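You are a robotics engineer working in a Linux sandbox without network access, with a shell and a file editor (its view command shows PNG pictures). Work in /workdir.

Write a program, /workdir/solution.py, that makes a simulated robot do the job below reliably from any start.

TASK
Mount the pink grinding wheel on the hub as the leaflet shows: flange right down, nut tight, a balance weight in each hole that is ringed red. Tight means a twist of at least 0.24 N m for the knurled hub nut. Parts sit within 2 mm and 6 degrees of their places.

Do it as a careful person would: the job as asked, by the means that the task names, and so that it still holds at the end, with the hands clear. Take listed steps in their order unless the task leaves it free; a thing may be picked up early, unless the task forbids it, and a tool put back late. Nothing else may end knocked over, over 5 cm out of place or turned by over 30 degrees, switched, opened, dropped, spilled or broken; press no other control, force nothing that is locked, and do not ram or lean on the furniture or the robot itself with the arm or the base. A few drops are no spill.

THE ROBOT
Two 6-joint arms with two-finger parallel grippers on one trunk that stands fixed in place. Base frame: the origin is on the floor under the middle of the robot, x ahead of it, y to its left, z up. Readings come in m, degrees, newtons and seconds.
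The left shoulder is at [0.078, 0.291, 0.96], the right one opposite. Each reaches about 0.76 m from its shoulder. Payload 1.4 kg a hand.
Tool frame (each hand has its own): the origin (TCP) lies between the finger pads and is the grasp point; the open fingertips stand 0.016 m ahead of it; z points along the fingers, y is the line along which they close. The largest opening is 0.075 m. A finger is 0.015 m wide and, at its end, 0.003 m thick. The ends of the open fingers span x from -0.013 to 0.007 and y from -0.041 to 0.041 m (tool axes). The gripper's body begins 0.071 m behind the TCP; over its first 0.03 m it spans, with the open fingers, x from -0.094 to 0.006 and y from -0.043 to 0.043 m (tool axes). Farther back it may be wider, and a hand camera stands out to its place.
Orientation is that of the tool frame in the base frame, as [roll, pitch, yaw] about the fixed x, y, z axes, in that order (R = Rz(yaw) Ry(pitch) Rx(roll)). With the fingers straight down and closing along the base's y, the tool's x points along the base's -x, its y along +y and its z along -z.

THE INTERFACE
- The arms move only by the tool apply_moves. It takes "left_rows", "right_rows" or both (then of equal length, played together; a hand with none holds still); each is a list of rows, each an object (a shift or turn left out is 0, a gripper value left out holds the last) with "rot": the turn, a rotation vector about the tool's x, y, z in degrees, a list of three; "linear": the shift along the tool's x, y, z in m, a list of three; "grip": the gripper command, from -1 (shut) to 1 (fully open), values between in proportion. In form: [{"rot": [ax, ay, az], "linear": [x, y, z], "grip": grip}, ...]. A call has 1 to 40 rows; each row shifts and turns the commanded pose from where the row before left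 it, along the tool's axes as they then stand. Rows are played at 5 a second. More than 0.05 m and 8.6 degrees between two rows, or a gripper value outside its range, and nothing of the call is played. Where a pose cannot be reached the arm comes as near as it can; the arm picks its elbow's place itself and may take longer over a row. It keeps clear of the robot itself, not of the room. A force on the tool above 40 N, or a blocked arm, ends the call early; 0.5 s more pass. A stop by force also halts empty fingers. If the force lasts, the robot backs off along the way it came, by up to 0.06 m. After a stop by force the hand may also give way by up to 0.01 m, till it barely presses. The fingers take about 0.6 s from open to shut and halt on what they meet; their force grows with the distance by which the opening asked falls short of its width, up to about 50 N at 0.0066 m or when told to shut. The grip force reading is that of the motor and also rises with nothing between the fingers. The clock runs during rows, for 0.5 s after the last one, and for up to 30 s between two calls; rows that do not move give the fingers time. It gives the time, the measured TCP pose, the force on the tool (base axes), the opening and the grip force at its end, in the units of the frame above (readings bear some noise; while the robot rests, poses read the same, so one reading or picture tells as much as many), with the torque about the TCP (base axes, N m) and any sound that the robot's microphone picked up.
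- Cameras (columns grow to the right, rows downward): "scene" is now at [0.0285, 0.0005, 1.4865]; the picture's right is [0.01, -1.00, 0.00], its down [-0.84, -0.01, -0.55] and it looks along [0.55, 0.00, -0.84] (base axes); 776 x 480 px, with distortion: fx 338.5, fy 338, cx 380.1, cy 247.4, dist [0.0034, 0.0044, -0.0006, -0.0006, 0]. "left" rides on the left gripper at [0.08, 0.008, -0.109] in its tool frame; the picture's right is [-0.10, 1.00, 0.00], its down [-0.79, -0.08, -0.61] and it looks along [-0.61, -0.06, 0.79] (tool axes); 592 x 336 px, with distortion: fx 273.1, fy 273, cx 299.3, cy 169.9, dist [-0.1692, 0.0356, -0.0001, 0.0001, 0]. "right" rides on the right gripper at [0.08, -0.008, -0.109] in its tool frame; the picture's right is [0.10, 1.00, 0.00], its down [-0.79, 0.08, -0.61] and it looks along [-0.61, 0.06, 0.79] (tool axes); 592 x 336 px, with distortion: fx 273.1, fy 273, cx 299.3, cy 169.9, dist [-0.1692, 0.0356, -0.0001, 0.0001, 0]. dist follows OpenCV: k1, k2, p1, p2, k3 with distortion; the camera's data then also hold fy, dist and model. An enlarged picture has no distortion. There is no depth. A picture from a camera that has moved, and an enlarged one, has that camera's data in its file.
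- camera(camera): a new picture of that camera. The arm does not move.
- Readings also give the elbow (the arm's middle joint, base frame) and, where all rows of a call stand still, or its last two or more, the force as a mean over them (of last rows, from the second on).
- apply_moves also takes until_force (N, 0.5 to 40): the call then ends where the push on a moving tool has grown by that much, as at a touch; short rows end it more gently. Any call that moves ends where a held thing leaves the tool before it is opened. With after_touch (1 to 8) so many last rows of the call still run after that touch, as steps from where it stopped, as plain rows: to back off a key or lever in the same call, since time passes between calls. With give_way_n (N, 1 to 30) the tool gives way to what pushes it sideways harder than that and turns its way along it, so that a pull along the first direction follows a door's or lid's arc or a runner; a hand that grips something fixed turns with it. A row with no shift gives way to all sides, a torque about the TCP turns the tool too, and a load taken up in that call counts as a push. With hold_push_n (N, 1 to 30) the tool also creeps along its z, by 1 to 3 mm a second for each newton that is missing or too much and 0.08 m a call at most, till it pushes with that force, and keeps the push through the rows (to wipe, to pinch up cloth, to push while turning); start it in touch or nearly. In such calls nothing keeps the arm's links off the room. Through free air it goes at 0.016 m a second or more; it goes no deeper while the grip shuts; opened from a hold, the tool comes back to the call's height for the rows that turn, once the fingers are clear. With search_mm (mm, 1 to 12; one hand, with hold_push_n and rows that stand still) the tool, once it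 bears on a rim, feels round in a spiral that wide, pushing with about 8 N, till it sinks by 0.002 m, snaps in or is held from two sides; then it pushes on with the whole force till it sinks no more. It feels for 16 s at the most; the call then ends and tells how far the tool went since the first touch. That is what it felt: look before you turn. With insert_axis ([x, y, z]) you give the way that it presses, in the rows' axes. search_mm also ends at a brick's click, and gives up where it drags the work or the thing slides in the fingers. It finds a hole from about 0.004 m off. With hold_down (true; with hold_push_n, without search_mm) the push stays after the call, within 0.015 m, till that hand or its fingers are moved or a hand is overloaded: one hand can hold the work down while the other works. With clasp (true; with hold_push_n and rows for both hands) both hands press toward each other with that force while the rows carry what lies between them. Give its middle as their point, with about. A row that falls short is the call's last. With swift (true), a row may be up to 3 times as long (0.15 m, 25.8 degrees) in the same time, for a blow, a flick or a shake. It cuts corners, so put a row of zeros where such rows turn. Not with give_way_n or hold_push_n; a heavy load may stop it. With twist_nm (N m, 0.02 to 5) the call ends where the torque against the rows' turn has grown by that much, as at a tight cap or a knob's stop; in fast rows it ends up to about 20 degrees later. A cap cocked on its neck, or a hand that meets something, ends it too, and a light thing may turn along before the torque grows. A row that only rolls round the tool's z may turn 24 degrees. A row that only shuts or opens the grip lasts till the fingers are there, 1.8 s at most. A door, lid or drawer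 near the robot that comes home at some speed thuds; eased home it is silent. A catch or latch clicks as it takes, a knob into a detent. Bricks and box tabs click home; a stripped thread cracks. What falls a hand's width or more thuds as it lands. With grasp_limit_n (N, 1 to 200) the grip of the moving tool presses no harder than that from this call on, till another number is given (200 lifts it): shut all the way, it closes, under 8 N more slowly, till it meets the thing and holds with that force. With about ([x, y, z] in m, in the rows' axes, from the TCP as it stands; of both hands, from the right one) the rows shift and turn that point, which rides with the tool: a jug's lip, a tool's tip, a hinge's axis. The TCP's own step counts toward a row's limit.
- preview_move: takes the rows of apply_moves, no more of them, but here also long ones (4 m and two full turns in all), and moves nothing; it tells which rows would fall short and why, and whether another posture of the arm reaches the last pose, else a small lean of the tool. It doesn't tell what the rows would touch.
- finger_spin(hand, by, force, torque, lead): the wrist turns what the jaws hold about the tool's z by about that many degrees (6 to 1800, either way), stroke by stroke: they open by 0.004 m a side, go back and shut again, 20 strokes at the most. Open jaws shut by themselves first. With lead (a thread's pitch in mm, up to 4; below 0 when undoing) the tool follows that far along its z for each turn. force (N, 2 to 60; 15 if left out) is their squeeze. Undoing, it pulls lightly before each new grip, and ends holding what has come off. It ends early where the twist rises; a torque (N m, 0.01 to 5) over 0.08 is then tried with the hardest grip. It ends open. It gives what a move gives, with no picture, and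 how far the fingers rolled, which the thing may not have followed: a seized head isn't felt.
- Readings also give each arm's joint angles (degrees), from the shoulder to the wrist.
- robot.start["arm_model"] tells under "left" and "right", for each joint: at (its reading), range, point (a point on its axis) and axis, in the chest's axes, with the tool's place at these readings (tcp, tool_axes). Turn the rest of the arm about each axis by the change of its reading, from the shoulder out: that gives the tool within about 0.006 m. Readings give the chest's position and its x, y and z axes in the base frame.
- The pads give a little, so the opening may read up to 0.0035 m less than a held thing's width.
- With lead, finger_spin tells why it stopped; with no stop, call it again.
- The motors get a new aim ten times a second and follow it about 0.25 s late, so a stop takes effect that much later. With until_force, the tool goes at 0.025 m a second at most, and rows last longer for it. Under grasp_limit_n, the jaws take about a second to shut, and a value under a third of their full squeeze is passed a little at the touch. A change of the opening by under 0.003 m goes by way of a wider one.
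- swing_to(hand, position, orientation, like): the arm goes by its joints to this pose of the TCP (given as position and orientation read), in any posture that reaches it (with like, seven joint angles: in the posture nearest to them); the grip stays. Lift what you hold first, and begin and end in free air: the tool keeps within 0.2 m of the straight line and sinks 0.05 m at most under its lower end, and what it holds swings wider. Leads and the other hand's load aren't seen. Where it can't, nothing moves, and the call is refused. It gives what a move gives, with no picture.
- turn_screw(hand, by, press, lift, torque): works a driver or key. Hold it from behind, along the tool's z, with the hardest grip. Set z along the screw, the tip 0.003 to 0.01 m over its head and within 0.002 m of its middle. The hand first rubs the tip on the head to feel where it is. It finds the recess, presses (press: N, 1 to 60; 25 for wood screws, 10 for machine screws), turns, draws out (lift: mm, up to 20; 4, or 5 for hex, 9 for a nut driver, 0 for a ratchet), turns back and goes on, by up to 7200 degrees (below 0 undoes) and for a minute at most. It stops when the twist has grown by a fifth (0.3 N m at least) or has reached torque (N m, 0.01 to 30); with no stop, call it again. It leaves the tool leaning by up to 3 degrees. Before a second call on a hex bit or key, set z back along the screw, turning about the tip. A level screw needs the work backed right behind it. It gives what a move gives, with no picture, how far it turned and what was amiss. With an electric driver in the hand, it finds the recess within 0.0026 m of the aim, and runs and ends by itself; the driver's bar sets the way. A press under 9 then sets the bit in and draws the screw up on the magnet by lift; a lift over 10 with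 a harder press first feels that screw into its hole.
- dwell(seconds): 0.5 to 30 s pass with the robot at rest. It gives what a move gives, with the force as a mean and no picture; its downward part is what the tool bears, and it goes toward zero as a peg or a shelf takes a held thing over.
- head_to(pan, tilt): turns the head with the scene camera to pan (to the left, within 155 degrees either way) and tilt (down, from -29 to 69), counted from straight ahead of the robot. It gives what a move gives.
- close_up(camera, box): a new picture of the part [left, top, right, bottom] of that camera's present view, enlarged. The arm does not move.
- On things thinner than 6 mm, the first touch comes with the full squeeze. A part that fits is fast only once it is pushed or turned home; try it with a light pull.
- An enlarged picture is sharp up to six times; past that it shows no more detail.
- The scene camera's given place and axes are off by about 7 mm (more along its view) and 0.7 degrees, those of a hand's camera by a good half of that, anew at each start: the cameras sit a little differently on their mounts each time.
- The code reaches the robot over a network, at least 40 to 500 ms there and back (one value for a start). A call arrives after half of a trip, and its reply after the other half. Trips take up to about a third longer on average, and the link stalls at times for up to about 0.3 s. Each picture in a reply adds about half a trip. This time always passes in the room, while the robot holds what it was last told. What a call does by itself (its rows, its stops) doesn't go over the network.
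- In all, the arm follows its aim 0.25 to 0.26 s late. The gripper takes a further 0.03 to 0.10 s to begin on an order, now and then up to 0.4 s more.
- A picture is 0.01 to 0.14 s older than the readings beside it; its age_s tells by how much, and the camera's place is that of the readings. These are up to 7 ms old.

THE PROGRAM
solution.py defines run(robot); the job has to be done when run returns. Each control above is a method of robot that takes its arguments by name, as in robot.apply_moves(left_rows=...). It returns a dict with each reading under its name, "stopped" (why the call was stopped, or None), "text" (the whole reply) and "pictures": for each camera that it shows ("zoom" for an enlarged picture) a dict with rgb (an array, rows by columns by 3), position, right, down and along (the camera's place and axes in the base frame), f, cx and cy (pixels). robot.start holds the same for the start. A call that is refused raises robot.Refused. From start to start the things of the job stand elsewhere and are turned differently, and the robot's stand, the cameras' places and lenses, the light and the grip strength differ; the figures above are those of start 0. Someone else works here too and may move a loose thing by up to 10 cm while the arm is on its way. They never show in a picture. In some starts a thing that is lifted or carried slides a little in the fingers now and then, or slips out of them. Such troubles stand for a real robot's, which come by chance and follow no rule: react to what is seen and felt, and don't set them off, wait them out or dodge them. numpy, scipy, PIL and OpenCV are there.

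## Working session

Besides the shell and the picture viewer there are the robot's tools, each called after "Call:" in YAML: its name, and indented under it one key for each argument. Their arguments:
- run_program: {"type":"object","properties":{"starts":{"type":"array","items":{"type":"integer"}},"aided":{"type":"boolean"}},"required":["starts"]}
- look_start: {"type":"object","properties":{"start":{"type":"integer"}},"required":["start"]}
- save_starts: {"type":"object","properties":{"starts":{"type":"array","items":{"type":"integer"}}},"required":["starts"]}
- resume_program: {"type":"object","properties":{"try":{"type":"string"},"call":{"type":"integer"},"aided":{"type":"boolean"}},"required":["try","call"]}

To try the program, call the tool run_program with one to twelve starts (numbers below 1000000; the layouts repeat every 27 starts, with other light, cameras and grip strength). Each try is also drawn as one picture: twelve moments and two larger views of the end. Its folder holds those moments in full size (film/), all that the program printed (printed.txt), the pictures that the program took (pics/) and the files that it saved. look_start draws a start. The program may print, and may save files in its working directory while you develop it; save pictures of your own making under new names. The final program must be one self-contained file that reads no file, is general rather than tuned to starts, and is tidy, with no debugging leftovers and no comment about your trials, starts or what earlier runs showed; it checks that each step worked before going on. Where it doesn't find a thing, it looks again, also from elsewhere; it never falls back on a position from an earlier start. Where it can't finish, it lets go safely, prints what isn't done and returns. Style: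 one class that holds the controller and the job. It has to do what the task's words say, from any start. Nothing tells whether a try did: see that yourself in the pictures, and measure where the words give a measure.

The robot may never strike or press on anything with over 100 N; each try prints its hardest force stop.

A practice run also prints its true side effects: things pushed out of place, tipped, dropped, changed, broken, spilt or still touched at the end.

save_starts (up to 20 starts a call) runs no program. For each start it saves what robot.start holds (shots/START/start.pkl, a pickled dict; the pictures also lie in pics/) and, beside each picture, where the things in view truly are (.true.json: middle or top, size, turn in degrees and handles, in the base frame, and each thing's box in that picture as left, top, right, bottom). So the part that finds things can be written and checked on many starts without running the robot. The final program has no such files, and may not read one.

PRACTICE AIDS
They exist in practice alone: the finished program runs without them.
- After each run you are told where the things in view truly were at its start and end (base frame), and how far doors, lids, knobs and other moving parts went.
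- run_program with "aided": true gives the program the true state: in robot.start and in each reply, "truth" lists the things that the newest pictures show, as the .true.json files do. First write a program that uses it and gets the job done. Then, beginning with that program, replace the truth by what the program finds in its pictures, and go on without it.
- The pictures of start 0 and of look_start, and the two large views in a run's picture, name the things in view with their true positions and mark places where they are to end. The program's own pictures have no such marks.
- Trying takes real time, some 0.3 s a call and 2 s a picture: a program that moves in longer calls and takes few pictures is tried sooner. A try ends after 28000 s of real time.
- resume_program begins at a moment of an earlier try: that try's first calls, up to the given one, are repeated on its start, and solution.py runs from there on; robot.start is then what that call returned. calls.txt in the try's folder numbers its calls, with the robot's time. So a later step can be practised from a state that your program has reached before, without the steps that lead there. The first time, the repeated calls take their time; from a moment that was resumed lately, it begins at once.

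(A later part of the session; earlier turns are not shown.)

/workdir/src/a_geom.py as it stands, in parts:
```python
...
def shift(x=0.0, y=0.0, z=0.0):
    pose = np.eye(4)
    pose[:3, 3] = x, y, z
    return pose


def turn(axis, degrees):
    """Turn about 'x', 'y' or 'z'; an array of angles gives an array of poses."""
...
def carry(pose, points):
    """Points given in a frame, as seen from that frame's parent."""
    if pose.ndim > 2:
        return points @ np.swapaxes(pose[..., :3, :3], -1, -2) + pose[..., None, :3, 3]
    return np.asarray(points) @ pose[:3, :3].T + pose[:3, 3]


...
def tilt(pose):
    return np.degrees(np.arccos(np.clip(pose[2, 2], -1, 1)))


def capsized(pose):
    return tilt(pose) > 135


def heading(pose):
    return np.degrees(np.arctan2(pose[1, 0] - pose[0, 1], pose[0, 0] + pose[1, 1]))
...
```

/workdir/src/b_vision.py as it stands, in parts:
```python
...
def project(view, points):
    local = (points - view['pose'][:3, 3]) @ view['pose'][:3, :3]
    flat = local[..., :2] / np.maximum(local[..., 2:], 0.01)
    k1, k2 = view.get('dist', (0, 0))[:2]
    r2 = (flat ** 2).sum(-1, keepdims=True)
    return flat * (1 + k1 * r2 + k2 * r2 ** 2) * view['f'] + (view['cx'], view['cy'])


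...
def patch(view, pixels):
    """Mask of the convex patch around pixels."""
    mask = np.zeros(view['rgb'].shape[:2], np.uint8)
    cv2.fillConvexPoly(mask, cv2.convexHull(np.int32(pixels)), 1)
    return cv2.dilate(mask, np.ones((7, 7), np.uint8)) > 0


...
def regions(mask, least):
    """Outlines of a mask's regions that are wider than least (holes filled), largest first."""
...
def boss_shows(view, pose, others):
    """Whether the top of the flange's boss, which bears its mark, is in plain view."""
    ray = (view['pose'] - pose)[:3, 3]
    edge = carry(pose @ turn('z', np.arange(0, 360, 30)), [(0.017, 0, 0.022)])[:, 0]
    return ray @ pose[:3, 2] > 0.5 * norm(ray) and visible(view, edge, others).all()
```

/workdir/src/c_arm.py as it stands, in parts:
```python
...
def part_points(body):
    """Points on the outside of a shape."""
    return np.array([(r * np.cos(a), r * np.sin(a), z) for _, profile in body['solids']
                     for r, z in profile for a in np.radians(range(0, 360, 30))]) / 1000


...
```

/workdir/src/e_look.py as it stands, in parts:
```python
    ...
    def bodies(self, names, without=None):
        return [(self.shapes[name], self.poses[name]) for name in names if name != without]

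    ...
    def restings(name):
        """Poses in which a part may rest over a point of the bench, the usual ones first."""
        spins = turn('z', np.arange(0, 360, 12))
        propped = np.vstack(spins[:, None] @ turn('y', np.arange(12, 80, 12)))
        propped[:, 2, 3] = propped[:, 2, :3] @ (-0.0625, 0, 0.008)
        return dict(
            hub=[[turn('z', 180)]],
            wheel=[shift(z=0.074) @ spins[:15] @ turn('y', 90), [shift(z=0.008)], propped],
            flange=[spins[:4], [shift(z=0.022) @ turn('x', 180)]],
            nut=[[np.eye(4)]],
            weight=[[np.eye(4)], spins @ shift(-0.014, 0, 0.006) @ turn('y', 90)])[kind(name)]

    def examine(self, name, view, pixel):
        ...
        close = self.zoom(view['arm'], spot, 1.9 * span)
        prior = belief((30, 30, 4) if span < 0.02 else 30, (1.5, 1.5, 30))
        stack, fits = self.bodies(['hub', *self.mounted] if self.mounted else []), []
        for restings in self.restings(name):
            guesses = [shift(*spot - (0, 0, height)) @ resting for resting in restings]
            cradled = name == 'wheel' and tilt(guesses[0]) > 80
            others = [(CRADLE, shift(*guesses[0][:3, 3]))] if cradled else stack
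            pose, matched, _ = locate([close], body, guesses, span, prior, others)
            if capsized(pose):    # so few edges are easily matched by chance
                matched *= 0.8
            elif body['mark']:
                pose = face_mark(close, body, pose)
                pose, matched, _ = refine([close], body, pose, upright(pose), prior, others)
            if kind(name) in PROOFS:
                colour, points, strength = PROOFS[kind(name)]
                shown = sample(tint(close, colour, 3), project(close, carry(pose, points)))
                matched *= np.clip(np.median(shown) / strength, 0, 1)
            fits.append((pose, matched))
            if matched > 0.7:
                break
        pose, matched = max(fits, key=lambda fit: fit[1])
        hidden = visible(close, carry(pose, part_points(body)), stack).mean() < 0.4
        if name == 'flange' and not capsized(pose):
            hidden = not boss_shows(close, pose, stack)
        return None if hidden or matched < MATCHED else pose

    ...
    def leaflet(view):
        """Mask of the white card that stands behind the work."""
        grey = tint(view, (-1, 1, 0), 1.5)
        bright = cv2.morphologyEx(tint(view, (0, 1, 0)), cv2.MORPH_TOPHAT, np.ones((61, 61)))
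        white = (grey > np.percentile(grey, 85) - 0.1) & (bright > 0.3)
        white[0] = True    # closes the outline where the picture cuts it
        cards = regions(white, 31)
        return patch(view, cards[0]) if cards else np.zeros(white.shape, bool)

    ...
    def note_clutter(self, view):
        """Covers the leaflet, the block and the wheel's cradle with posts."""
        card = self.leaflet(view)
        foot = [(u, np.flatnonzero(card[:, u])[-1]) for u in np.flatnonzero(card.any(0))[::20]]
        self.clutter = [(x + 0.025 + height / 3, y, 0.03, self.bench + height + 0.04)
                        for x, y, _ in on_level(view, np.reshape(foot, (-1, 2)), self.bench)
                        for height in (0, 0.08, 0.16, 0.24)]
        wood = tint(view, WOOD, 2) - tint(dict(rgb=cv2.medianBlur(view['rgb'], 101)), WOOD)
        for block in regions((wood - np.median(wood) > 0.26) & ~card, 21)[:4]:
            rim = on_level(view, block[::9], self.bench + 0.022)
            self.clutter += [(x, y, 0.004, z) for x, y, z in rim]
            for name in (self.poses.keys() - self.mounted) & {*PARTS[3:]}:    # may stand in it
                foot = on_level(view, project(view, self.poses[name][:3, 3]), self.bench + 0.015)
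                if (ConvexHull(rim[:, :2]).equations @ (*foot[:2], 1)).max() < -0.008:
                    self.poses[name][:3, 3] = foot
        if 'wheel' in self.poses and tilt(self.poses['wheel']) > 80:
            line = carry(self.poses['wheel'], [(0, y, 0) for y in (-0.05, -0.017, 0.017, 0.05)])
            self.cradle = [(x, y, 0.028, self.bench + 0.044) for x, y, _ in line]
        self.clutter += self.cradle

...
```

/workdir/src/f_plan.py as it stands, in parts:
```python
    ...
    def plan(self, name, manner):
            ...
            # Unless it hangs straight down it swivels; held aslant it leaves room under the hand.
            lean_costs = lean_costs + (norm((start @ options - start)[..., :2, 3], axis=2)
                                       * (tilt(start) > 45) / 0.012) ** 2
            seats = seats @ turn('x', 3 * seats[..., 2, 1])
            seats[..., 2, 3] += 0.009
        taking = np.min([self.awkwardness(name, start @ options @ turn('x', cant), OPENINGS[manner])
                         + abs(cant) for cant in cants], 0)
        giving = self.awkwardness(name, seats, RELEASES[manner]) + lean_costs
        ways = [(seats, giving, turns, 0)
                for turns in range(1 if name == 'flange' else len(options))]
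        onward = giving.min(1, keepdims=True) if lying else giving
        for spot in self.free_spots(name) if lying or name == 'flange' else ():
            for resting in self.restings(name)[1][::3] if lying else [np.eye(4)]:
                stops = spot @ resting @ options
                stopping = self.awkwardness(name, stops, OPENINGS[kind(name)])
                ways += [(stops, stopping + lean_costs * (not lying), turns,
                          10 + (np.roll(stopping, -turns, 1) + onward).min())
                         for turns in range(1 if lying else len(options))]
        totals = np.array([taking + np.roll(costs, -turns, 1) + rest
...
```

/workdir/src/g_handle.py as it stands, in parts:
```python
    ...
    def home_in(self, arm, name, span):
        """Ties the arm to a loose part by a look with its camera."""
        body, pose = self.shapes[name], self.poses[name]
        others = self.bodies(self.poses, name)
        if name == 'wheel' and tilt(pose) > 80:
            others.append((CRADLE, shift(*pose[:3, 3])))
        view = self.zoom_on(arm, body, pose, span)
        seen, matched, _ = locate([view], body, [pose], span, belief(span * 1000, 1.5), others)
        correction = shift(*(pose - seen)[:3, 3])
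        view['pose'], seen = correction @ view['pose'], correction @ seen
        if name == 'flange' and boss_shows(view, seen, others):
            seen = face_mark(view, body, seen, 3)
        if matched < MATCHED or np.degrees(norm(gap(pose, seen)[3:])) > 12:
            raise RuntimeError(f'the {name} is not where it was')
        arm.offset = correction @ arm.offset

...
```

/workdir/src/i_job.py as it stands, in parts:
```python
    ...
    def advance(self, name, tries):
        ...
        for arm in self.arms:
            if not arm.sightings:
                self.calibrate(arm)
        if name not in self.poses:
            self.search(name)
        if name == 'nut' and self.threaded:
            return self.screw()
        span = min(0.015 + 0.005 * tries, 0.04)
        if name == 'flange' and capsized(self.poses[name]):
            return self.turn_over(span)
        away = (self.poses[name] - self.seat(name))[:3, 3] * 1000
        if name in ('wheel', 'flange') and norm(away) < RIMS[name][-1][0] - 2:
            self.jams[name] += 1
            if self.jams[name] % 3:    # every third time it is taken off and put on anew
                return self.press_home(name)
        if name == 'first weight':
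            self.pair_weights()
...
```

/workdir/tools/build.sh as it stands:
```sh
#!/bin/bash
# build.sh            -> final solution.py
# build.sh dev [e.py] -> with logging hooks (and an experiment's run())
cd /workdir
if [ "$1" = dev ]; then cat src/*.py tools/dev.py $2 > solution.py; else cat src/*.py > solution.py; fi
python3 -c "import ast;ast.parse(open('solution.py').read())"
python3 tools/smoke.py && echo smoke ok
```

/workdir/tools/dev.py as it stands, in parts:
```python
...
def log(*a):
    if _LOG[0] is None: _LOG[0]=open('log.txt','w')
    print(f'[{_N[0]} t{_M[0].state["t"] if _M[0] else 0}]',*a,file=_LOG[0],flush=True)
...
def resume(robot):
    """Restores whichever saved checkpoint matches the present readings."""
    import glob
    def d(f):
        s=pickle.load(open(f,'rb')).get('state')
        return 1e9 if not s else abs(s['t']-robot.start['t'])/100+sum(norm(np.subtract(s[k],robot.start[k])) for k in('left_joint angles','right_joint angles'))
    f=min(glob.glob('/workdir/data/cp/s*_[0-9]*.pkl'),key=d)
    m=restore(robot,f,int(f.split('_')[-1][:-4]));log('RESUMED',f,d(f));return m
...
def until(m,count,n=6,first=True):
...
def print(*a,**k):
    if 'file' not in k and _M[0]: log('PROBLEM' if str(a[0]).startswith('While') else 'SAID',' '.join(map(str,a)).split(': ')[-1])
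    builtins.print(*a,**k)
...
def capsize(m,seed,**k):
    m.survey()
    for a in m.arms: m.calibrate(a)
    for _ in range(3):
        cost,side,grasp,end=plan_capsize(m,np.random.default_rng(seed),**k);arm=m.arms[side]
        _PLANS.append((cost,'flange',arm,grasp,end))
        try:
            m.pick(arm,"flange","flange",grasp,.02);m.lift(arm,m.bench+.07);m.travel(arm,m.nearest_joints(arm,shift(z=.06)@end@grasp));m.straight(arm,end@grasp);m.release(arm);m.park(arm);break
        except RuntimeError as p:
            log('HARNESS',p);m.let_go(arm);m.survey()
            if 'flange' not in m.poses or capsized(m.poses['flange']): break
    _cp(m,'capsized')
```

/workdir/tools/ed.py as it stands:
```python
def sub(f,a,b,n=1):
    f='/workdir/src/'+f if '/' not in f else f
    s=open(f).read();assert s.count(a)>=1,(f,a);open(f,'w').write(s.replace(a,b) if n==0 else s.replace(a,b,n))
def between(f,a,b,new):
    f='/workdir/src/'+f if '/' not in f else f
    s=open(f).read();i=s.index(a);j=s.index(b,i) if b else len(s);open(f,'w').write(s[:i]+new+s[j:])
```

View /tmp/m.png

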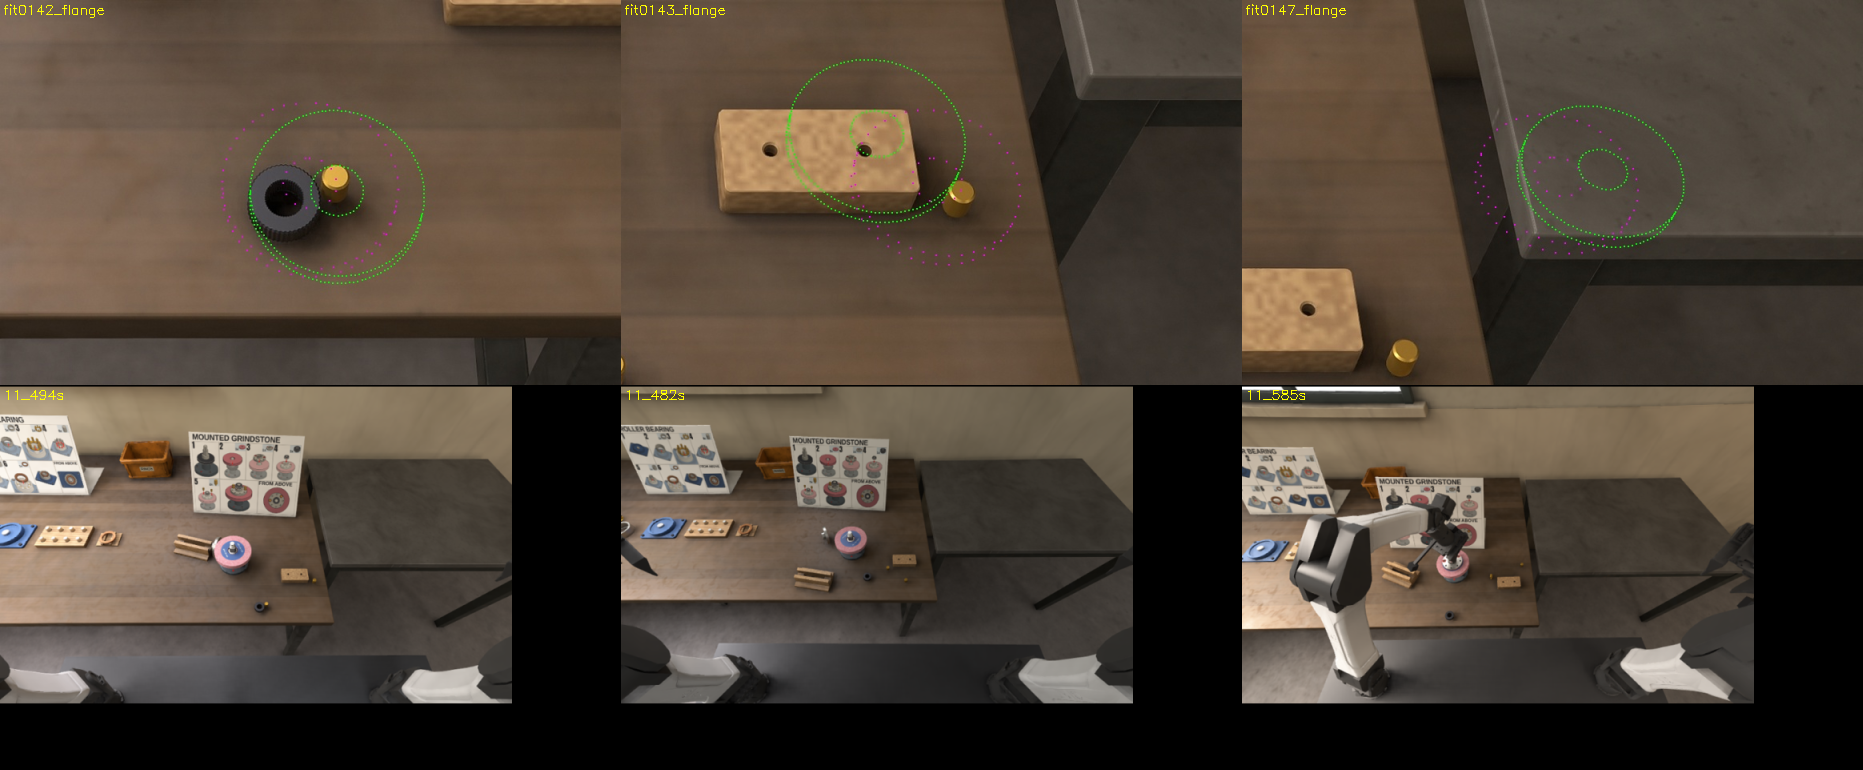

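```bash
cd /workdir && cp -r src backup/src_077 && cat > /tmp/ed1.py <<'EOF'
exec(open('tools/ed.py').read())
sub('e_look.py',"regions(white, 31)","regions(white, 61)")
sub('e_look.py',"""        for block in regions((wood - np.median(wood) > 0.26) & ~card, 21)[:4]:
""","""        wood = (wood - np.median(wood) > 0.26) & ~card
        for body, pose in self.bodies(self.mounted):
            wood &= ~patch(view, project(view, carry(pose, part_points(body))))
        for block in regions(wood, 21)[:4]:
""")
EOF
python /tmp/ed1.py; grep -n "def part_points" -A22 src/c_arm.py; grep -n "def posts_of" -A16 src/c_arm.py; grep -n "flange" runs/077_start26/log.txt | awk -F'[][ ]' '$2>=140 && $2<=165' | cut -c1-160; grep -i flange runs/077_start26/*.txt | grep -v log.txt | head
```

```text
102:def part_points(body):
103-    """Points on the outside of a shape."""
104-    return np.array([(r * np.cos(a), r * np.sin(a), z) for _, profile in body['solids']
105-                     for r, z in profile for a in np.radians(range(0, 360, 30))]) / 1000
106-
107-
108-def posts_of(body, pose):
109-    """Upright posts (x, y, radius, top) that cover a shape."""
110-    if abs(pose[2, 2]) > 0.95:
111-        return [(*pose[:2, 3], r / 1000, pose[2, 3] + pose[2, 2] * z / 1000)
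112-                for r, z in dict(body['solids'][0][1]).items()]
113-    return [(x, y, 0.004, z) for x, y, z in carry(pose, part_points(body)) if z >= pose[2, 3]]
114-
115-
116-def clearance(points, posts, slack=0):
117-    """Least distance from each set of points to the posts; below zero inside one."""
118-    least = np.full(points.shape[:-2], 0.05)
119-    low, high = points.reshape(-1, 3).min(0) - 0.1, points.reshape(-1, 3).max(0) + 0.1
120-    xs, ys, zs = np.moveaxis(points, -1, 0).astype(np.float32, order='C')
121-    for x, y, radius, top in np.float32(posts):
122-        if low[0] - radius < x < high[0] + radius and low[2] < top:
123-            aside = np.sqrt((xs - x) ** 2 + (ys - y) ** 2) - radius
124-            least = np.minimum(least, (np.maximum(aside, zs - top) - np.float32(slack)).min(-1))
108:def posts_of(body, pose):
109-    """Upright posts (x, y, radius, top) that cover a shape."""
110-    if abs(pose[2, 2]) > 0.95:
111-        return [(*pose[:2, 3], r / 1000, pose[2, 3] + pose[2, 2] * z / 1000)
112-                for r, z in dict(body['solids'][0][1]).items()]
113-    return [(x, y, 0.004, z) for x, y, z in carry(pose, part_points(body)) if z >= pose[2, 3]]
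114-
115-
116-def clearance(points, posts, slack=0):
117-    """Least distance from each set of points to the posts; below zero inside one."""
118-    least = np.full(points.shape[:-2], 0.05)
119-    low, high = points.reshape(-1, 3).min(0) - 0.1, points.reshape(-1, 3).max(0) + 0.1
120-    xs, ys, zs = np.moveaxis(points, -1, 0).astype(np.float32, order='C')
121-    for x, y, radius, top in np.float32(posts):
122-        if low[0] - radius < x < high[0] + radius and low[2] < top:
123-            aside = np.sqrt((xs - x) ** 2 + (ys - y) ** 2) - radius
124-            least = np.minimum(least, (np.maximum(aside, zs - top) - np.float32(slack)).min(-1))
161:[148 t211.7]   fit flange q 0.13 d [ 52.2 -44.5 -31.6   0.5   1.4  13.3] at [ 521.2 -118.9  710. ] tilt 1.5
162:[148 t211.7]   fit flange q 0.22 d [ 49.4 -48.3 -36.8  -0.6   0.5   0.9] at [ 518.4 -122.8  726.8] tilt 179.2
163:[149 t211.7]   fit flange q 0.10 d [ 24.  -41.6   4.2   0.3   0.5  25.4] at [483.2 -90.2 745.8] tilt 0.6
164:[149 t211.7]   fit flange q 0.11 d [ 26.1 -41.1  27.9   0.3  -0.2   0.2] at [485.4 -89.7 791.5] tilt 179.7
165:[150 t211.7]   fit flange q 0.11 d [ 39.1 -44.6 -14.6   0.2  -0.5   0.5] at [ 495.6 -117.2  727. ] tilt 0.5
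166:[150 t211.7]   fit flange q 0.20 d [ 61.5 -50.1 -36.4  -0.5   0.6   0.8] at [ 518.  -122.7  727.2] tilt 179.3
167:[151 t211.7]   fit flange q 0.11 d [ 34.7 -34.1 -19.    0.2   0.5  -1.4] at [ 512.2 -100.4  722.6] tilt 0.5
168:[151 t211.7]   fit flange q 0.12 d [  1.  -37.   31.   -0.6   0.1   1.5] at [ 478.5 -103.2  794.7] tilt 179.4
169:[152 t211.7]   fit flange q 0.06 d [21.9  6.  39.9 -0.1 -0.4 35.7] at [ 416.2 -125.9  781.6] tilt 0.5
170:[152 t211.7]   fit flange q 0.07 d [20.2  6.4 30.9 -0.3 -0.3 -0. ] at [ 414.4 -125.5  794.5] tilt 179.6
171:[153 t211.7]   fit flange q 0.18 d [-31.7 -37.5  -4.1   0.9  -0.4  -0.9] at [616.8 173.3 737.6] tilt 1.0
172:[153 t211.7]   fit flange q 0.17 d [-33.4 -38.3 -15.    0.1   0.6   0.1] at [615.2 172.4 748.7] tilt 179.4
173:[154 t211.7]   fit flange q 0.12 d [ 16.1  -9.4 -64.8   1.4  -0.1  12.8] at [ 584.7 -295.9  676.9] tilt 1.4
174:[154 t211.7]   fit flange q 0.11 d [-4.3 12.9 -9.8  0.  -0.1 -0. ] at [ 564.3 -273.5  753.8] tilt 179.9
175:[155 t211.7]   fit flange q 0.16 d [ 18.6  11.4 -32.2  -1.6   2.2  -0.8] at [ 520.9 -124.3  709.4] tilt 2.8
176:[155 t211.7]   fit flange q 0.20 d [-10.1  17.6   7.8  -1.2   0.1  -0.8] at [ 492.2 -118.   771.4] tilt 178.8
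177:[156 t211.7]   fit flange q 0.21 d [-30.9   6.3 -18.7  -0.1  -0.7  12.6] at [432.1 183.8 722.9] tilt 0.7
178:[156 t211.7]   fit flange q 0.21 d [-35.6  15.6 -16.3   0.1   0.4  -0.6] at [427.4 193.  747.3] tilt 179.5
179:[157 t211.7]   fit flange q 0.15 d [-47.2  33.   11.4   0.8  -0.8  11.7] at [414.5 153.5 753.1] tilt 1.1
180:[157 t211.7]   fit flange q 0.11 d [-20.4  42.7 -28.2   0.   -0.2  -0.1] at [441.3 163.2 735.4] tilt 179.8
186:[162 t211.7]   fit flange q 0.21 d [ 24.8  10.  -36.2  -1.4  -0.2  21.7] at [456.4 277.6 705.5] tilt 1.4
187:[162 t211.7]   fit flange q 0.17 d [-29.9 -14.9  -1.3  -0.5  -0.7  -4.9] at [401.7 252.7 762.4] tilt 179.1
188:[163 t211.7]   fit flange q 0.19 d [  4.3  14.9 -50.8   1.4   1.   -0.8] at [420.  185.6 690.8] tilt 1.7
189:[163 t211.7]   fit flange q 0.22 d [-26.    4.9  18.5   0.8   1.4   2.8] at [389.7 175.5 782.1] tilt 178.4
190:[164 t211.7]   fit flange q 0.20 d [  9.8  26.  -55.1   0.1  -0.3  36.7] at [423.1 186.5 686.5] tilt 0.3
191:[164 t211.7]   fit flange q 0.22 d [  4.8  27.6 -57.5  -0.2   0.6   2.4] at [418.  188.1 706.1] tilt 179.3
192:[165 t211.7]   fit flange q 0.06 d [ 8.2 32.3 17.6 -0.1  0.  -0.4] at [360.9 796.9 759.3] tilt 0.1
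193:[165 t211.7]   fit flange q 0.07 d [ 6.3 18.1 11.  -0.3 -0.7 -0.1] at [358.9 782.8 774.6] tilt 179.3
```

```bash
cd /workdir && cat > /tmp/ed2.py <<'EOF'
exec(open('tools/ed.py').read())
sub('e_look.py',"""            flange=[spins[:4], [shift(z=0.022) @ turn('x', 180)]],
""","""            flange=[spins[:4], [shift(z=0.022) @ turn('x', 180)],
                    shift(z=0.038) @ spins @ turn('y', 90)],
""")
sub('e_look.py',"""            if capsized(pose):    # so few""","""            if body['mark'] and tilt(pose) > 45:    # so few""")
sub('e_look.py',"""        if name == 'flange' and not capsized(pose):
""","""        if name == 'flange' and tilt(pose) < 45:
""")
sub('g_handle.py',"""        if name == 'flange' and boss_shows(view, seen, others):""","""        if name == 'flange' and tilt(seen) < 45 and boss_shows(view, seen, others):""")
sub('f_plan.py',"""        ways = [(seats, giving, turns, 0)
                for turns in range(1 if name == 'flange' else len(options))]
""","""        ways = [(seats, giving, turns, 0) for turns in range(len(options))]
        if name == 'flange':    # its turn is known only while it stands upright
            ways = ways[:1] if tilt(start) < 45 else []
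""")
sub('i_job.py',"capsized(self.poses[name])","tilt(self.poses[name]) > 135")
sub('a_geom.py','''def capsized(pose):
    return tilt(pose) > 135


''','')
EOF
python /tmp/ed2.py; grep -n capsized src/*; sed -i "s/capsized(m.poses\['flange'\])/tilt(m.poses['flange'])>45/" tools/dev.py; awk 'length>100' src/*
cp runs/077_start26/cp0160_flange.pkl data/cp/s26_160.pkl; cp runs/077_start12/cp0154_flange.pkl data/cp/s12_154.pkl; cp runs/077_start3/cp0056_capsized.pkl data/cp/s3_56.pkl; cp runs/077_start12/cp0056_capsized.pkl data/cp/s12_56.pkl
cp /tmp/e.py tools/e_capsize.py
cat > /tmp/e.py <<'EOF'
def run(robot):
    until(resume(robot),2,5,first=False)
EOF
tools/build.sh dev /tmp/e.py
```

```text
src/g_handle.py:235:        """Pinches the capsized flange at its rim and lays it down right side up."""
smoke ok
```

Call:
resume_program:
  try: "077_start26"
  call: 160

```text
start 26: the program ran to its end; ended at 404 s after 142 calls; force stops 0; side effects: none; picture: runs/078_start26/film.png
truly, at the start (base frame, m): pink grinding wheel middle [0.412, 0.234, 0.814], turned -100.0 degrees; wheel flange middle [0.606, -0.024, 0.751], turned -9.0 degrees; balance weight middle [0.456, -0.044, 0.751], turned 53.0 degrees; balance weight middle [0.404, -0.109, 0.751], turned -25.0 degrees; knurled hub nut middle [0.421, 0.035, 0.748], turned 109.0 degrees; wheel cradle middle [0.412, 0.234, 0.762], turned -100.0 degrees; small beech block middle [0.492, -0.11, 0.751], turned -90.0 degrees
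truly, at the end (base frame, m): pink grinding wheel middle [0.552, 0.1, 0.81], turned 143.0 degrees; wheel flange middle [0.552, 0.1, 0.829], turned -89.0 degrees; balance weight middle [0.456, -0.044, 0.751], turned 53.0 degrees; balance weight middle [0.404, -0.109, 0.751], turned -25.0 degrees; knurled hub nut middle [0.421, 0.035, 0.748], turned 109.0 degrees
['wheel', 'flange']
```

```bash
cd /workdir && grep -v "tap \|follow \|dip \|work_in" runs/078_start26/log.txt | cut -c1-170 | head -90
```

```text
[160 t220.5] RESUMED /workdir/data/cp/s26_160.pkl 0.18800000000000155
[160 t220.5] SURVEY []
[166 t223.6]   fit flange q 0.44 d [-26.6  -4.3   5.4  -0.1   0.1  -0.7] at [525.8  79.2 844.7] tilt 1.2
[166 t223.6] INSPECT flange q 0.23 aside 0.0 height -7.7 tilt 3.8 yaw 1.5
[167 t223.6]   fit flange q 0.12 d [ 24.8 -37.7  28.5   0.   -0.4  36.9] at [ 482.6 -111.6  770.1] tilt 0.4
[167 t223.6]   fit flange q 0.17 d [ 60.2 -48.7 -35.4  -0.8  -0.6   1. ] at [ 518.1 -122.6  728.3] tilt 179.0
[167 t223.6]   fit flange q 0.23 d [ 53.4 -47.4 -46.7  -0.2  -2.2 -10. ] at [ 511.3 -121.3  732.9] tilt 87.8
[168 t223.6]   fit flange q 0.13 d [ 53.4 -46.7 -37.5  -0.2   1.   41.4] at [ 525.2 -120.   704.2] tilt 1.0
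[168 t223.6]   fit flange q 0.19 d [ 47.6 -49.6 -38.6  -1.5   0.1   3.5] at [ 519.5 -123.   725. ] tilt 178.5
[168 t223.6]   fit flange q 0.20 d [ 44.3 -48.7 -54.1  -0.1  -1.5 -10.5] at [ 516.2 -122.1  725.5] tilt 88.5
[169 t223.6]   fit flange q 0.09 d [ 28.1 -41.5   1.9  -0.1   0.5  25.4] at [484.6 -90.1 743.6] tilt 0.5
[169 t223.6]   fit flange q 0.11 d [ 30.8 -41.6  25.1   0.4  -0.2  -0.5] at [487.2 -90.1 788.7] tilt 179.6
[169 t223.6]   fit flange q 0.20 d [ 29.1 -30.9  -1.1  -3.5  -3.5 -92.8] at [485.5 -79.4 778.6] tilt 85.5
[170 t223.6]   fit flange q 0.06 d [22.   2.4 44.   0.3  0.4  2. ] at [ 414.9 -127.1  785.7] tilt 0.5
[170 t223.6]   fit flange q 0.08 d [16.8 36.3 19.5 -0.   0.2 -0.1] at [409.8 -93.2 783.2] tilt 179.8
[170 t223.6]   fit flange q 0.09 d [21.7 19.9 23.6 -0.  -0.4 -4.9] at [ 414.6 -109.6  803.2] tilt 89.6
[171 t223.6]   fit flange q 0.05 d [ 5.3 -9.3 50.  -0.3 -0.4 23.2] at [ 411.  -123.6  791.6] tilt 0.5
[171 t223.6]   fit flange q 0.07 d [  8.4 -11.2  31.4  -0.1  -0.3   0.4] at [ 414.1 -125.6  795.1] tilt 179.7
[171 t223.6]   fit flange q 0.12 d [  6.7 -10.5  27.7  -0.   -0.7  -0.1] at [ 412.4 -124.8  807.4] tilt 89.3
[172 t223.6]   fit flange q 0.15 d [  0.9 -27.9 -49.6  -0.3   0.6  12.9] at [649.4 182.9 692.1] tilt 0.7
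[172 t223.6]   fit flange q 0.14 d [-22.1 -34.1 -33.3   0.3   0.8   1.2] at [626.5 176.6 730.3] tilt 179.2
[172 t223.6]   fit flange q 0.62 d [-47.  -26.    4.3  -2.1   1.3 111.2] at [601.6 184.7 783.9] tilt 92.1
[173 t223.6]   fit nut q 0.69 d [-0.8 -0.3 -2.  -0.6  0.4  0.6] at [421.9  18.1 739.7] tilt 0.7
[174 t223.6]   fit weight q 0.66 d [ 2.9 -1.3 -0.9 -0.5 -1.   0.3] at [457.8 -61.5 740.7] tilt 1.1
[174 t223.6]   fit weight q 0.34 d [ 5.3  0.6 -0.1  0.   0.1 -8.9] at [446.3 -59.7 747.6] tilt 90.1
[175 t223.6]   fit weight q 0.63 d [ 0.6 -0.3 -0.8 -0.6 -1.1 -0. ] at [ 405.1 -126.7  740.9] tilt 1.2
[175 t223.6]   fit weight q 0.30 d [  3.2   3.5  -0.5   0.    0.2 -17.7] at [ 393.7 -122.9  747.2] tilt 90.2
[175 t223.6] PLAN flange 16.6 left lean 45 [   7.   63.   74.   29.   45. -109.] [ 5. 51. 86. 34. 44. 76.] [528.67 232.44 741.64]
[175 t223.6] PICK ['left', 'flange', 'flange', 0.02]
[176 t234.0]   grip (0.075,) 0.075 0.1
[178 t238.8]   fit flange q 0.59 d [-2.1  7.1 -7.5  1.5  1.5  1. ] at [599.5 191.8 776.4] tilt 90.2
[179 t241.0]   grip (0.05,) 0.05 0.0
[181 t243.3]   fit flange q 0.70 d [-0.6  0.8  0.2  1.2  2.1  1.1] at [601.  185.5 784.1] tilt 90.2
[181 t243.3]   settle 1 calls, left [0.4 1.9 1.1 0.2 0.1 0.2]
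[183 t246.1]   fit flange q 0.64 d [-0.4 -1.2 -0.1  1.3  1.8  1. ] at [601.2 183.5 783.9] tilt 90.2
[185 t248.7]   fit flange q 0.65 d [ 0.2  0.9 -0.6  1.4  1.6  1.1] at [601.8 185.6 783.3] tilt 90.2
[185 t248.7]   settle 3 calls, left [ 0.4 -0.4 -0.6 -0.6 -0.3 -0.1]
[186 t250.9]   grip (0,) 0.0319 55.8
[187 t254.1] SET_DOWN ['left']
[191 t274.2] RELEASE ['left']
[194 t278.1]   grip (0.046,) 0.0459 0.1
[195 t280.5] SURVEY []
[202 t288.6]   fit flange q 0.45 d [-26.7  -4.3   5.6  -0.1   0.1   1.6] at [525.7  79.2 844.8] tilt 1.2
[202 t288.6] INSPECT flange q 0.24 aside 0.2 height -7.7 tilt 3.6 yaw 2.8
[203 t288.6]   fit flange q 0.70 d [ 19.  -26.6  -4.4  -1.1  -0.9  28.5] at [538.5 239.4 737.2] tilt 1.4
[203 t288.6]   fit flange q 0.77 d [ 18.2 -26.7 -15.5  -1.   -0.9  -0.1] at [537.7 239.3 748.2] tilt 178.7
[203 t288.6]   fit flange q 0.35 d [ 11.7 -29.9 -34.   -1.    4.2  25.4] at [531.2 236.  745.6] tilt 94.3
[204 t288.6]   fit nut q 0.75 d [ 0.5 -0.3 -1.9 -0.7  0.4  1. ] at [421.9  18.1 739.8] tilt 0.8
[205 t288.6]   fit weight q 0.65 d [ 2.7 -1.3 -0.6 -0.5 -1.  -0.1] at [457.6 -61.5 741. ] tilt 1.1
[205 t288.6]   fit weight q 0.35 d [ 5.4  0.3 -0.2  0.   0.1 -7.8] at [446.3 -59.9 747.5] tilt 90.1
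[206 t288.6]   fit weight q 0.62 d [ 0.6 -0.2 -0.7 -0.5 -1.  -0.2] at [ 405.  -126.6  741. ] tilt 1.2
[206 t288.6]   fit weight q 0.26 d [  3.1   3.4  -0.3   0.    0.2 -17.4] at [ 393.5 -123.   747.3] tilt 90.2
[206 t288.6] PLAN flange 3.3 left lean 25 [-4. 45. 93. 17.  9. 19.] [-20.  51.  62.  45.  14.  31.] [552.42  83.49 819.63]
[206 t288.6] PICK ['left', 'flange', 'flange', 0.02]
[207 t294.1]   grip (0.075,) 0.0751 0.0
[209 t298.7]   fit flange q 0.84 d [-3.3  1.4  2.4  0.2  0.1  0.3] at [535.2 240.8 739.6] tilt 1.2
[210 t300.5]   grip (0.05,) 0.0496 0.1
[212 t302.6]   fit flange q 0.81 d [-0.6 -0.1 -0.1  0.3  0.3  0.2] at [537.9 239.3 737.2] tilt 1.0
[212 t302.6]   settle 1 calls, left [-0.6 -1.3  0.6 -0.   0.   0.2]
[214 t305.4]   fit flange q 0.81 d [-0.5  0.2  0.   0.3  0.2  0.3] at [538.  239.6 737.2] tilt 1.1
[216 t307.4]   fit flange q 0.78 d [0.1 1.  0.1 0.4 0.2 0.3] at [538.6 240.3 737.3] tilt 1.1
[216 t307.4]   settle 3 calls, left [ 0.2  0.  -0.4  0.6  0.  -0. ]
[217 t309.7]   grip (0,) 0.0319 56.3
[218 t312.6] PLACE ['left']
[221 t320.0]   fit x q 0.80 d [-1.  -1.6 -0.6  0.   0.3 -0. ] at [552.7  80.8 741.1] tilt 1.0
[222 t320.0]   fit flange q 0.88 d [ 0.3  0.2 -0.4  1.  -0.2  0.3] at [553.3  84.4 880.5] tilt 1.7
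[223 t320.0]   fit x q 0.81 d [-0. -0. -0. -0. -0. -0.] at [553.6  82.4 741.6] tilt 1.2
[224 t320.0]   fit flange q 0.87 d [ 0. -0.  0. -0. -0. -0.] at [553.5  84.3 880.6] tilt 1.7
[224 t320.0]   SIGHT from seat [ 1.   0.9 61. ] axis [-0.8 -1.1] yaw 0.3
[226 t323.8]   fit x q 0.83 d [ 0.1  0.7 -0.3  0.   0.  -0. ] at [553.8  83.1 741.3] tilt 1.2
[227 t323.8]   fit flange q 0.89 d [ 0.  -0.  -0.   0.   0.   0.1] at [554.9  81.9 869.5] tilt 1.0
[227 t323.8]   SIGHT from seat [ 2.5 -1.6 49.9] axis [-0.1 -0.9] yaw 0.2
[229 t326.8]   fit x q 0.82 d [-0.2 -0.6  0.4 -0.  -0.1  0. ] at [553.4  81.8 742.1] tilt 1.3
[230 t326.8]   fit flange q 0.87 d [ 0. -0. -0.  0.  0. -0.] at [552.2  82.8 862.6] tilt 0.5
[230 t326.8]   SIGHT from seat [-0.3 -0.6 43. ] axis [ 1.  -1.3] yaw 0.2
[230 t326.8]   settle 8 calls, left [-0.3  0.4 -0.2 -1.3 -1.  -0.2]
[232 t330.9]   fit x q 0.83 d [-0.2  0.4 -1.4 -0.1  0.1 -0. ] at [553.5  82.9 740.2] tilt 1.2
[233 t330.9]   fit flange q 0.87 d [ 0.  -0.1 -0.  -0.  -0.   0. ] at [550.7  83.3 852.9] tilt 1.5
[233 t330.9]   SIGHT from seat [-1.7 -0.2 33.3] axis [ 2.  -1.8] yaw 0.2
[235 t333.1]   fit x q 0.83 d [ 0.7  1.2  1.1 -0.1 -0.1 -0. ] at [554.4  83.6 742.8] tilt 1.4
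[236 t333.1]   fit flange q 0.88 d [ 0. -0. -0.  0. -0.  0.] at [550.8  83.2 852.8] tilt 1.6
[236 t333.1]   SIGHT from seat [-1.6 -0.3 33.2] axis [ 2.1 -1.9] yaw 0.3
[238 t335.9]   fit x q 0.83 d [-0.2 -0.5 -0.1 -0.  -0.2  0. ] at [553.5  82.  741.5] tilt 1.3
[239 t335.9]   fit flange q 0.86 d [-0.  0.  0.  0.  0. -0.] at [552.8  82.4 842.8] tilt 1.4
[239 t335.9]   SIGHT from seat [ 0.4 -1.  23.2] axis [ 1.9 -1.8] yaw 0.3
[241 t338.3]   fit x q 0.82 d [ 0.4  0.2  0.1 -0.1 -0.1 -0. ] at [554.1  82.6 741.7] tilt 1.3
[242 t338.3]   fit flange q 0.86 d [0. 0. 0. 0. 0. 0.] at [552.8  82.8 842.8] tilt 1.6
[242 t338.3]   SIGHT from seat [ 0.4 -0.7 23.2] axis [ 1.9 -2. ] yaw 0.4
[244 t340.6]   fit x q 0.82 d [ 0.1  0.7  0.1 -0.1  0.  -0. ] at [553.8  83.1 741.8] tilt 1.2
[245 t340.6]   fit flange q 0.87 d [ 0. -0. -0. -0.  0.  0.] at [552.8  82.8 844. ] tilt 1.5
```

View /workdir/runs/078_start26/film.png

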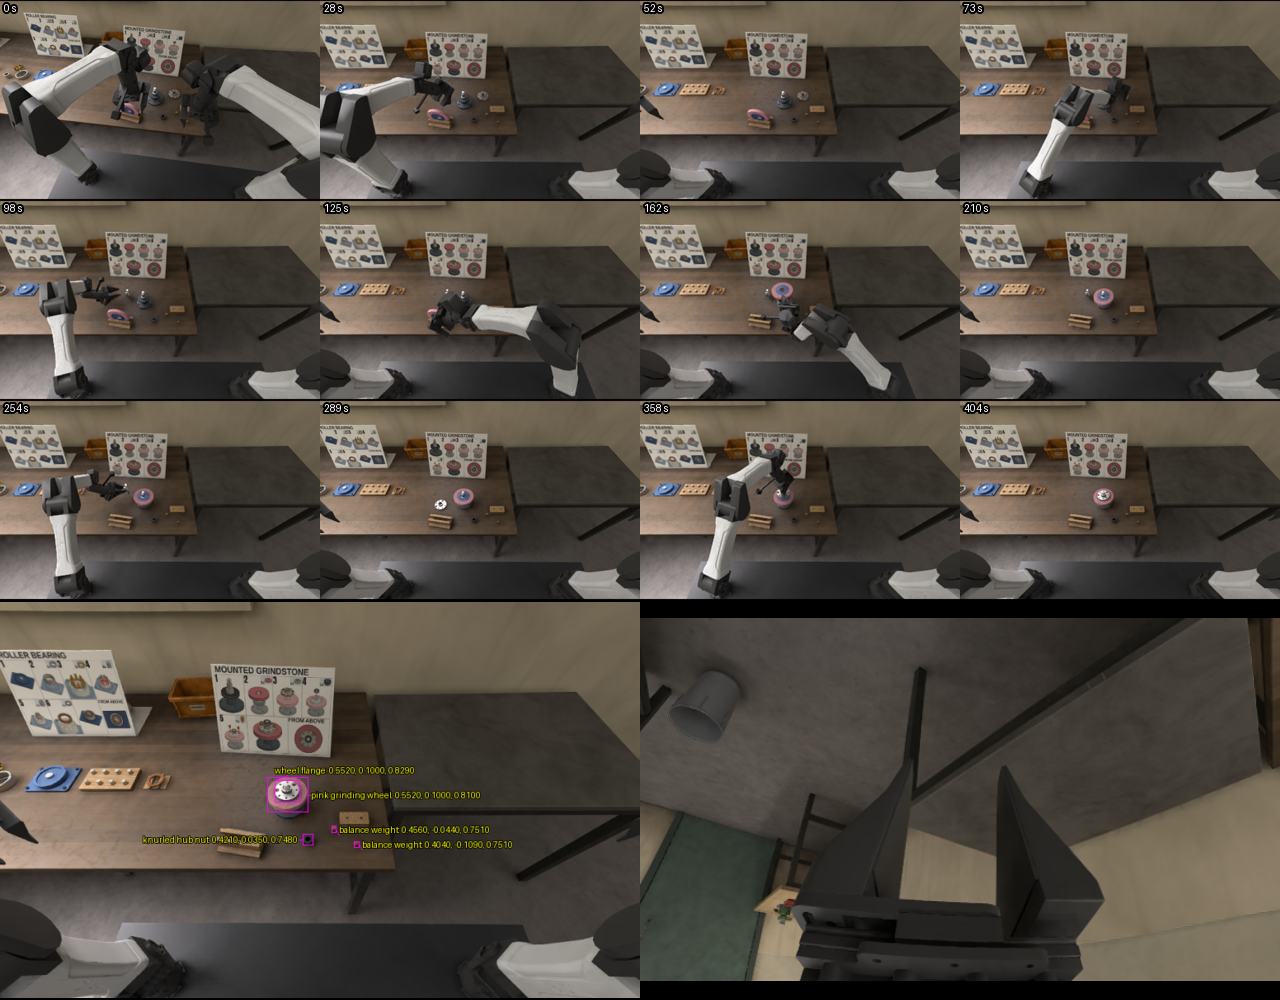

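```bash
cd /workdir && cat > /tmp/q.py <<'EOF'
import glob,re,collections
import numpy as np
ups=[]
for f in sorted(glob.glob('runs/07[0-8]_*/log.txt')):
    d=collections.defaultdict(list);ins=set();insurvey=False
    for l in open(f):
        if 'SURVEY' in l: insurvey=True
        if 'PICK' in l or 'CALIBRATE' in l or 'SCREW' in l: insurvey=False
        m=re.match(r'\[(\d+) .*fit flange q ([\d.]+).* tilt ([\d.]+)',l)
        if m and insurvey: d[int(m[1])].append((float(m[2]),float(m[3])))
        m=re.match(r'\[(\d+) .*INSPECT',l)
        if m: ins.add(int(m[1]))
    for n,v in d.items():
        if n in ins or max(q for q,_ in v)<.45: continue
        if len(v)>1: print(f[5:-8],n,v)
        else: ups.append(v[0][0])
print(np.sort(ups))
EOF
python /tmp/q.py
```

```text
075_start160 62 [(0.24, 0.8), (0.46, 178.3)]
075_start160 92 [(0.46, 3.6), (0.4, 178.8)]
075_start160 124 [(0.21, 1.9), (0.46, 178.3)]
075_start160 137 [(0.45, 0.1), (0.24, 180.0)]
075_start160 155 [(0.19, 2.1), (0.45, 179.6)]
075_start160 186 [(0.2, 2.0), (0.46, 178.3)]
075_start160 200 [(0.46, 0.3), (0.52, 179.3)]
075_start160 217 [(0.43, 0.2), (0.47, 178.2)]
075_start160 249 [(0.2, 0.6), (0.47, 178.3)]
075_start160 261 [(0.48, 0.2), (0.26, 179.9)]
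075_start160 280 [(0.45, 0.2), (0.39, 178.3)]
076_start11 73 [(0.41, 1.0), (0.66, 178.9)]
076_start11 149 [(0.42, 1.1), (0.65, 178.9)]
076_start12 69 [(0.64, 0.8), (0.61, 179.3)]
076_start12 136 [(0.64, 1.3), (0.69, 178.9)]
076_start12 150 [(0.61, 1.3), (0.68, 179.1)]
076_start12 164 [(0.68, 0.8), (0.66, 178.4)]
076_start12 178 [(0.68, 0.8), (0.66, 179.4)]
076_start12 192 [(0.66, 1.4), (0.7, 179.0)]
076_start12 206 [(0.69, 0.7), (0.66, 179.0)]
076_start16 74 [(0.33, 1.1), (0.54, 171.7)]
076_start16 183 [(0.47, 5.0), (0.54, 174.4)]
076_start16 206 [(0.73, 1.0), (0.73, 179.3)]
076_start16 217 [(0.74, 1.0), (0.72, 179.4)]
076_start16 280 [(0.69, 1.0), (0.73, 179.0)]
076_start4 79 [(0.51, 0.5), (0.86, 179.4)]
076_start4 110 [(0.51, 0.6), (0.86, 179.4)]
076_start4 186 [(0.49, 0.5), (0.82, 179.5)]
076_start7 205 [(0.7, 0.6), (0.64, 179.4)]
077_start12 163 [(0.48, 1.1), (0.5, 179.9)]
077_start12 165 [(0.23, 0.6), (0.6, 179.7)]
077_start12 230 [(0.24, 0.9), (0.53, 179.7)]
077_start12 294 [(0.23, 2.0), (0.58, 179.7)]
077_start12 322 [(0.31, 2.4), (0.47, 175.9)]
077_start12 358 [(0.22, 0.7), (0.51, 179.7)]
077_start12 363 [(0.29, 0.3), (0.54, 179.7)]
077_start12 420 [(0.57, 1.3), (0.41, 178.9)]
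077_start12 422 [(0.24, 2.1), (0.53, 179.7)]
077_start12 434 [(0.46, 0.3), (0.37, 179.8)]
077_start12 451 [(0.32, 0.8), (0.46, 179.0)]
077_start12 487 [(0.23, 1.7), (0.53, 179.7)]
077_start13 66 [(0.46, 0.2), (0.77, 179.6)]
077_start13 138 [(0.46, 0.3), (0.79, 179.6)]
077_start16 74 [(0.48, 0.9), (0.84, 179.1)]
077_start16 159 [(0.49, 0.9), (0.84, 179.1)]
077_start18 75 [(0.44, 0.5), (0.72, 179.5)]
077_start18 148 [(0.44, 0.4), (0.71, 179.5)]
077_start18 177 [(0.44, 0.5), (0.71, 179.5)]
077_start20 70 [(0.51, 0.3), (0.84, 179.7)]
077_start20 151 [(0.51, 0.4), (0.84, 179.6)]
077_start20 197 [(0.45, 0.2), (0.38, 179.5)]
077_start20 215 [(0.29, 0.6), (0.76, 178.8)]
077_start20 246 [(0.51, 1.2), (0.35, 178.8)]
077_start20 255 [(0.21, 0.7), (0.47, 178.4)]
077_start20 275 [(0.29, 0.6), (0.75, 178.8)]
077_start20 314 [(0.35, 0.5), (0.5, 178.4)]
077_start20 317 [(0.5, 0.2), (0.44, 179.6)]
077_start20 335 [(0.28, 0.3), (0.77, 178.8)]
077_start20 375 [(0.23, 1.0), (0.45, 178.6)]
077_start20 395 [(0.29, 0.4), (0.76, 178.9)]
077_start20 427 [(0.59, 1.0), (0.32, 178.9)]
077_start20 435 [(0.22, 1.4), (0.49, 178.4)]
077_start20 455 [(0.3, 0.4), (0.76, 178.7)]
077_start22 75 [(0.4, 0.8), (0.69, 179.0)]
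077_start22 149 [(0.37, 0.7), (0.7, 179.0)]
077_start24 104 [(0.37, 0.3), (0.73, 179.1)]
077_start24 136 [(0.42, 0.1), (0.73, 179.6)]
077_start24 212 [(0.42, 0.1), (0.72, 179.5)]
077_start26 176 [(0.23, 1.3), (0.47, 178.3)]
077_start26 181 [(0.2, 1.0), (0.62, 178.5)]
077_start26 222 [(0.26, 1.6), (0.57, 178.9)]
077_start26 263 [(0.24, 1.8), (0.53, 179.0)]
077_start26 264 [(0.28, 2.2), (0.48, 179.2)]
077_start26 267 [(0.19, 0.8), (0.58, 178.9)]
077_start26 307 [(0.23, 0.2), (0.57, 178.9)]
077_start26 348 [(0.21, 0.3), (0.58, 178.8)]
077_start26 389 [(0.22, 1.1), (0.51, 176.2)]
077_start26 390 [(0.28, 2.0), (0.47, 177.0)]
077_start3 205 [(0.47, 0.7), (0.78, 179.2)]
077_start3 235 [(0.47, 0.8), (0.78, 179.1)]
077_start3 318 [(0.47, 0.8), (0.77, 179.1)]
077_start3 346 [(0.48, 1.0), (0.8, 179.0)]
077_start3 391 [(0.47, 0.8), (0.78, 179.1)]
077_start7 68 [(0.47, 0.7), (0.76, 179.3)]
077_start7 157 [(0.47, 0.9), (0.77, 178.9)]
077_start7 192 [(0.7, 0.4), (0.61, 179.4)]
077_start9 71 [(0.52, 0.5), (0.83, 179.5)]
077_start9 152 [(0.5, 0.4), (0.81, 179.6)]
077_start9 171 [(0.52, 0.5), (0.83, 179.5)]
078_start26 172 [(0.15, 0.7), (0.14, 179.2), (0.62, 92.1)]
078_start26 203 [(0.7, 1.4), (0.77, 178.7), (0.35, 94.3)]
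[0.45 0.46 0.46 0.53 0.62 0.62 0.63 0.64 0.64 0.65 0.68 0.69 0.71 0.72
 0.72 0.72 0.73 0.73 0.74 0.74 0.75 0.75 0.75 0.75 0.76 0.76 0.76 0.76
 0.76 0.76 0.77 0.77 0.78 0.78 0.78 0.78 0.78 0.78 0.78 0.78 0.78 0.79
 0.79 0.79 0.79 0.79 0.79 0.79 0.79 0.8  0.8  0.8  0.8  0.8  0.8  0.8
 0.8  0.8  0.8  0.8  0.8  0.8  0.8  0.8  0.8  0.8  0.8  0.8  0.81 0.81
 0.81 0.81 0.81 0.81 0.81 0.81 0.81 0.81 0.81 0.81 0.81 0.81 0.81 0.81
 0.81 0.81 0.81 0.82 0.82 0.82 0.82 0.82 0.82 0.82 0.82 0.82 0.82 0.82
 0.82 0.82 0.82 0.82 0.82 0.82 0.82 0.82 0.82 0.82 0.83 0.83 0.83 0.83
 0.83 0.83 0.83 0.83 0.83 0.83 0.83 0.83 0.83 0.83 0.83 0.83 0.83 0.83
 0.83 0.83 0.83 0.83 0.83 0.84 0.84 0.84 0.84 0.84 0.84 0.84 0.84 0.84
 0.84 0.84 0.84 0.84 0.84 0.84 0.84 0.84 0.84 0.84 0.84 0.84 0.84 0.84
 0.85 0.85 0.85 0.85 0.85 0.85 0.85 0.85 0.85 0.85 0.85 0.85 0.85 0.86
 0.86 0.86 0.86 0.86 0.86 0.86 0.86 0.87]
```

View /workdir/runs/078_start26/fit0203_flange.jpg

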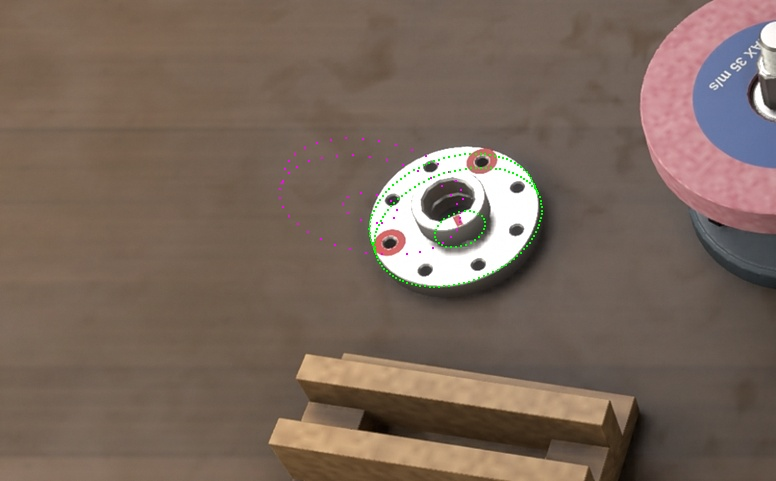

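```bash
cd /workdir && sed -i 's/matched \*= 0.8$/matched *= 0.75/' src/e_look.py && grep -n "0.75$" src/e_look.py && cat > /tmp/e.py <<'EOF'
def run(robot):
    until(resume(robot),2,5,first=False)
EOF
tools/build.sh dev /tmp/e.py
```

```text
66:                matched *= 0.75
smoke ok
```

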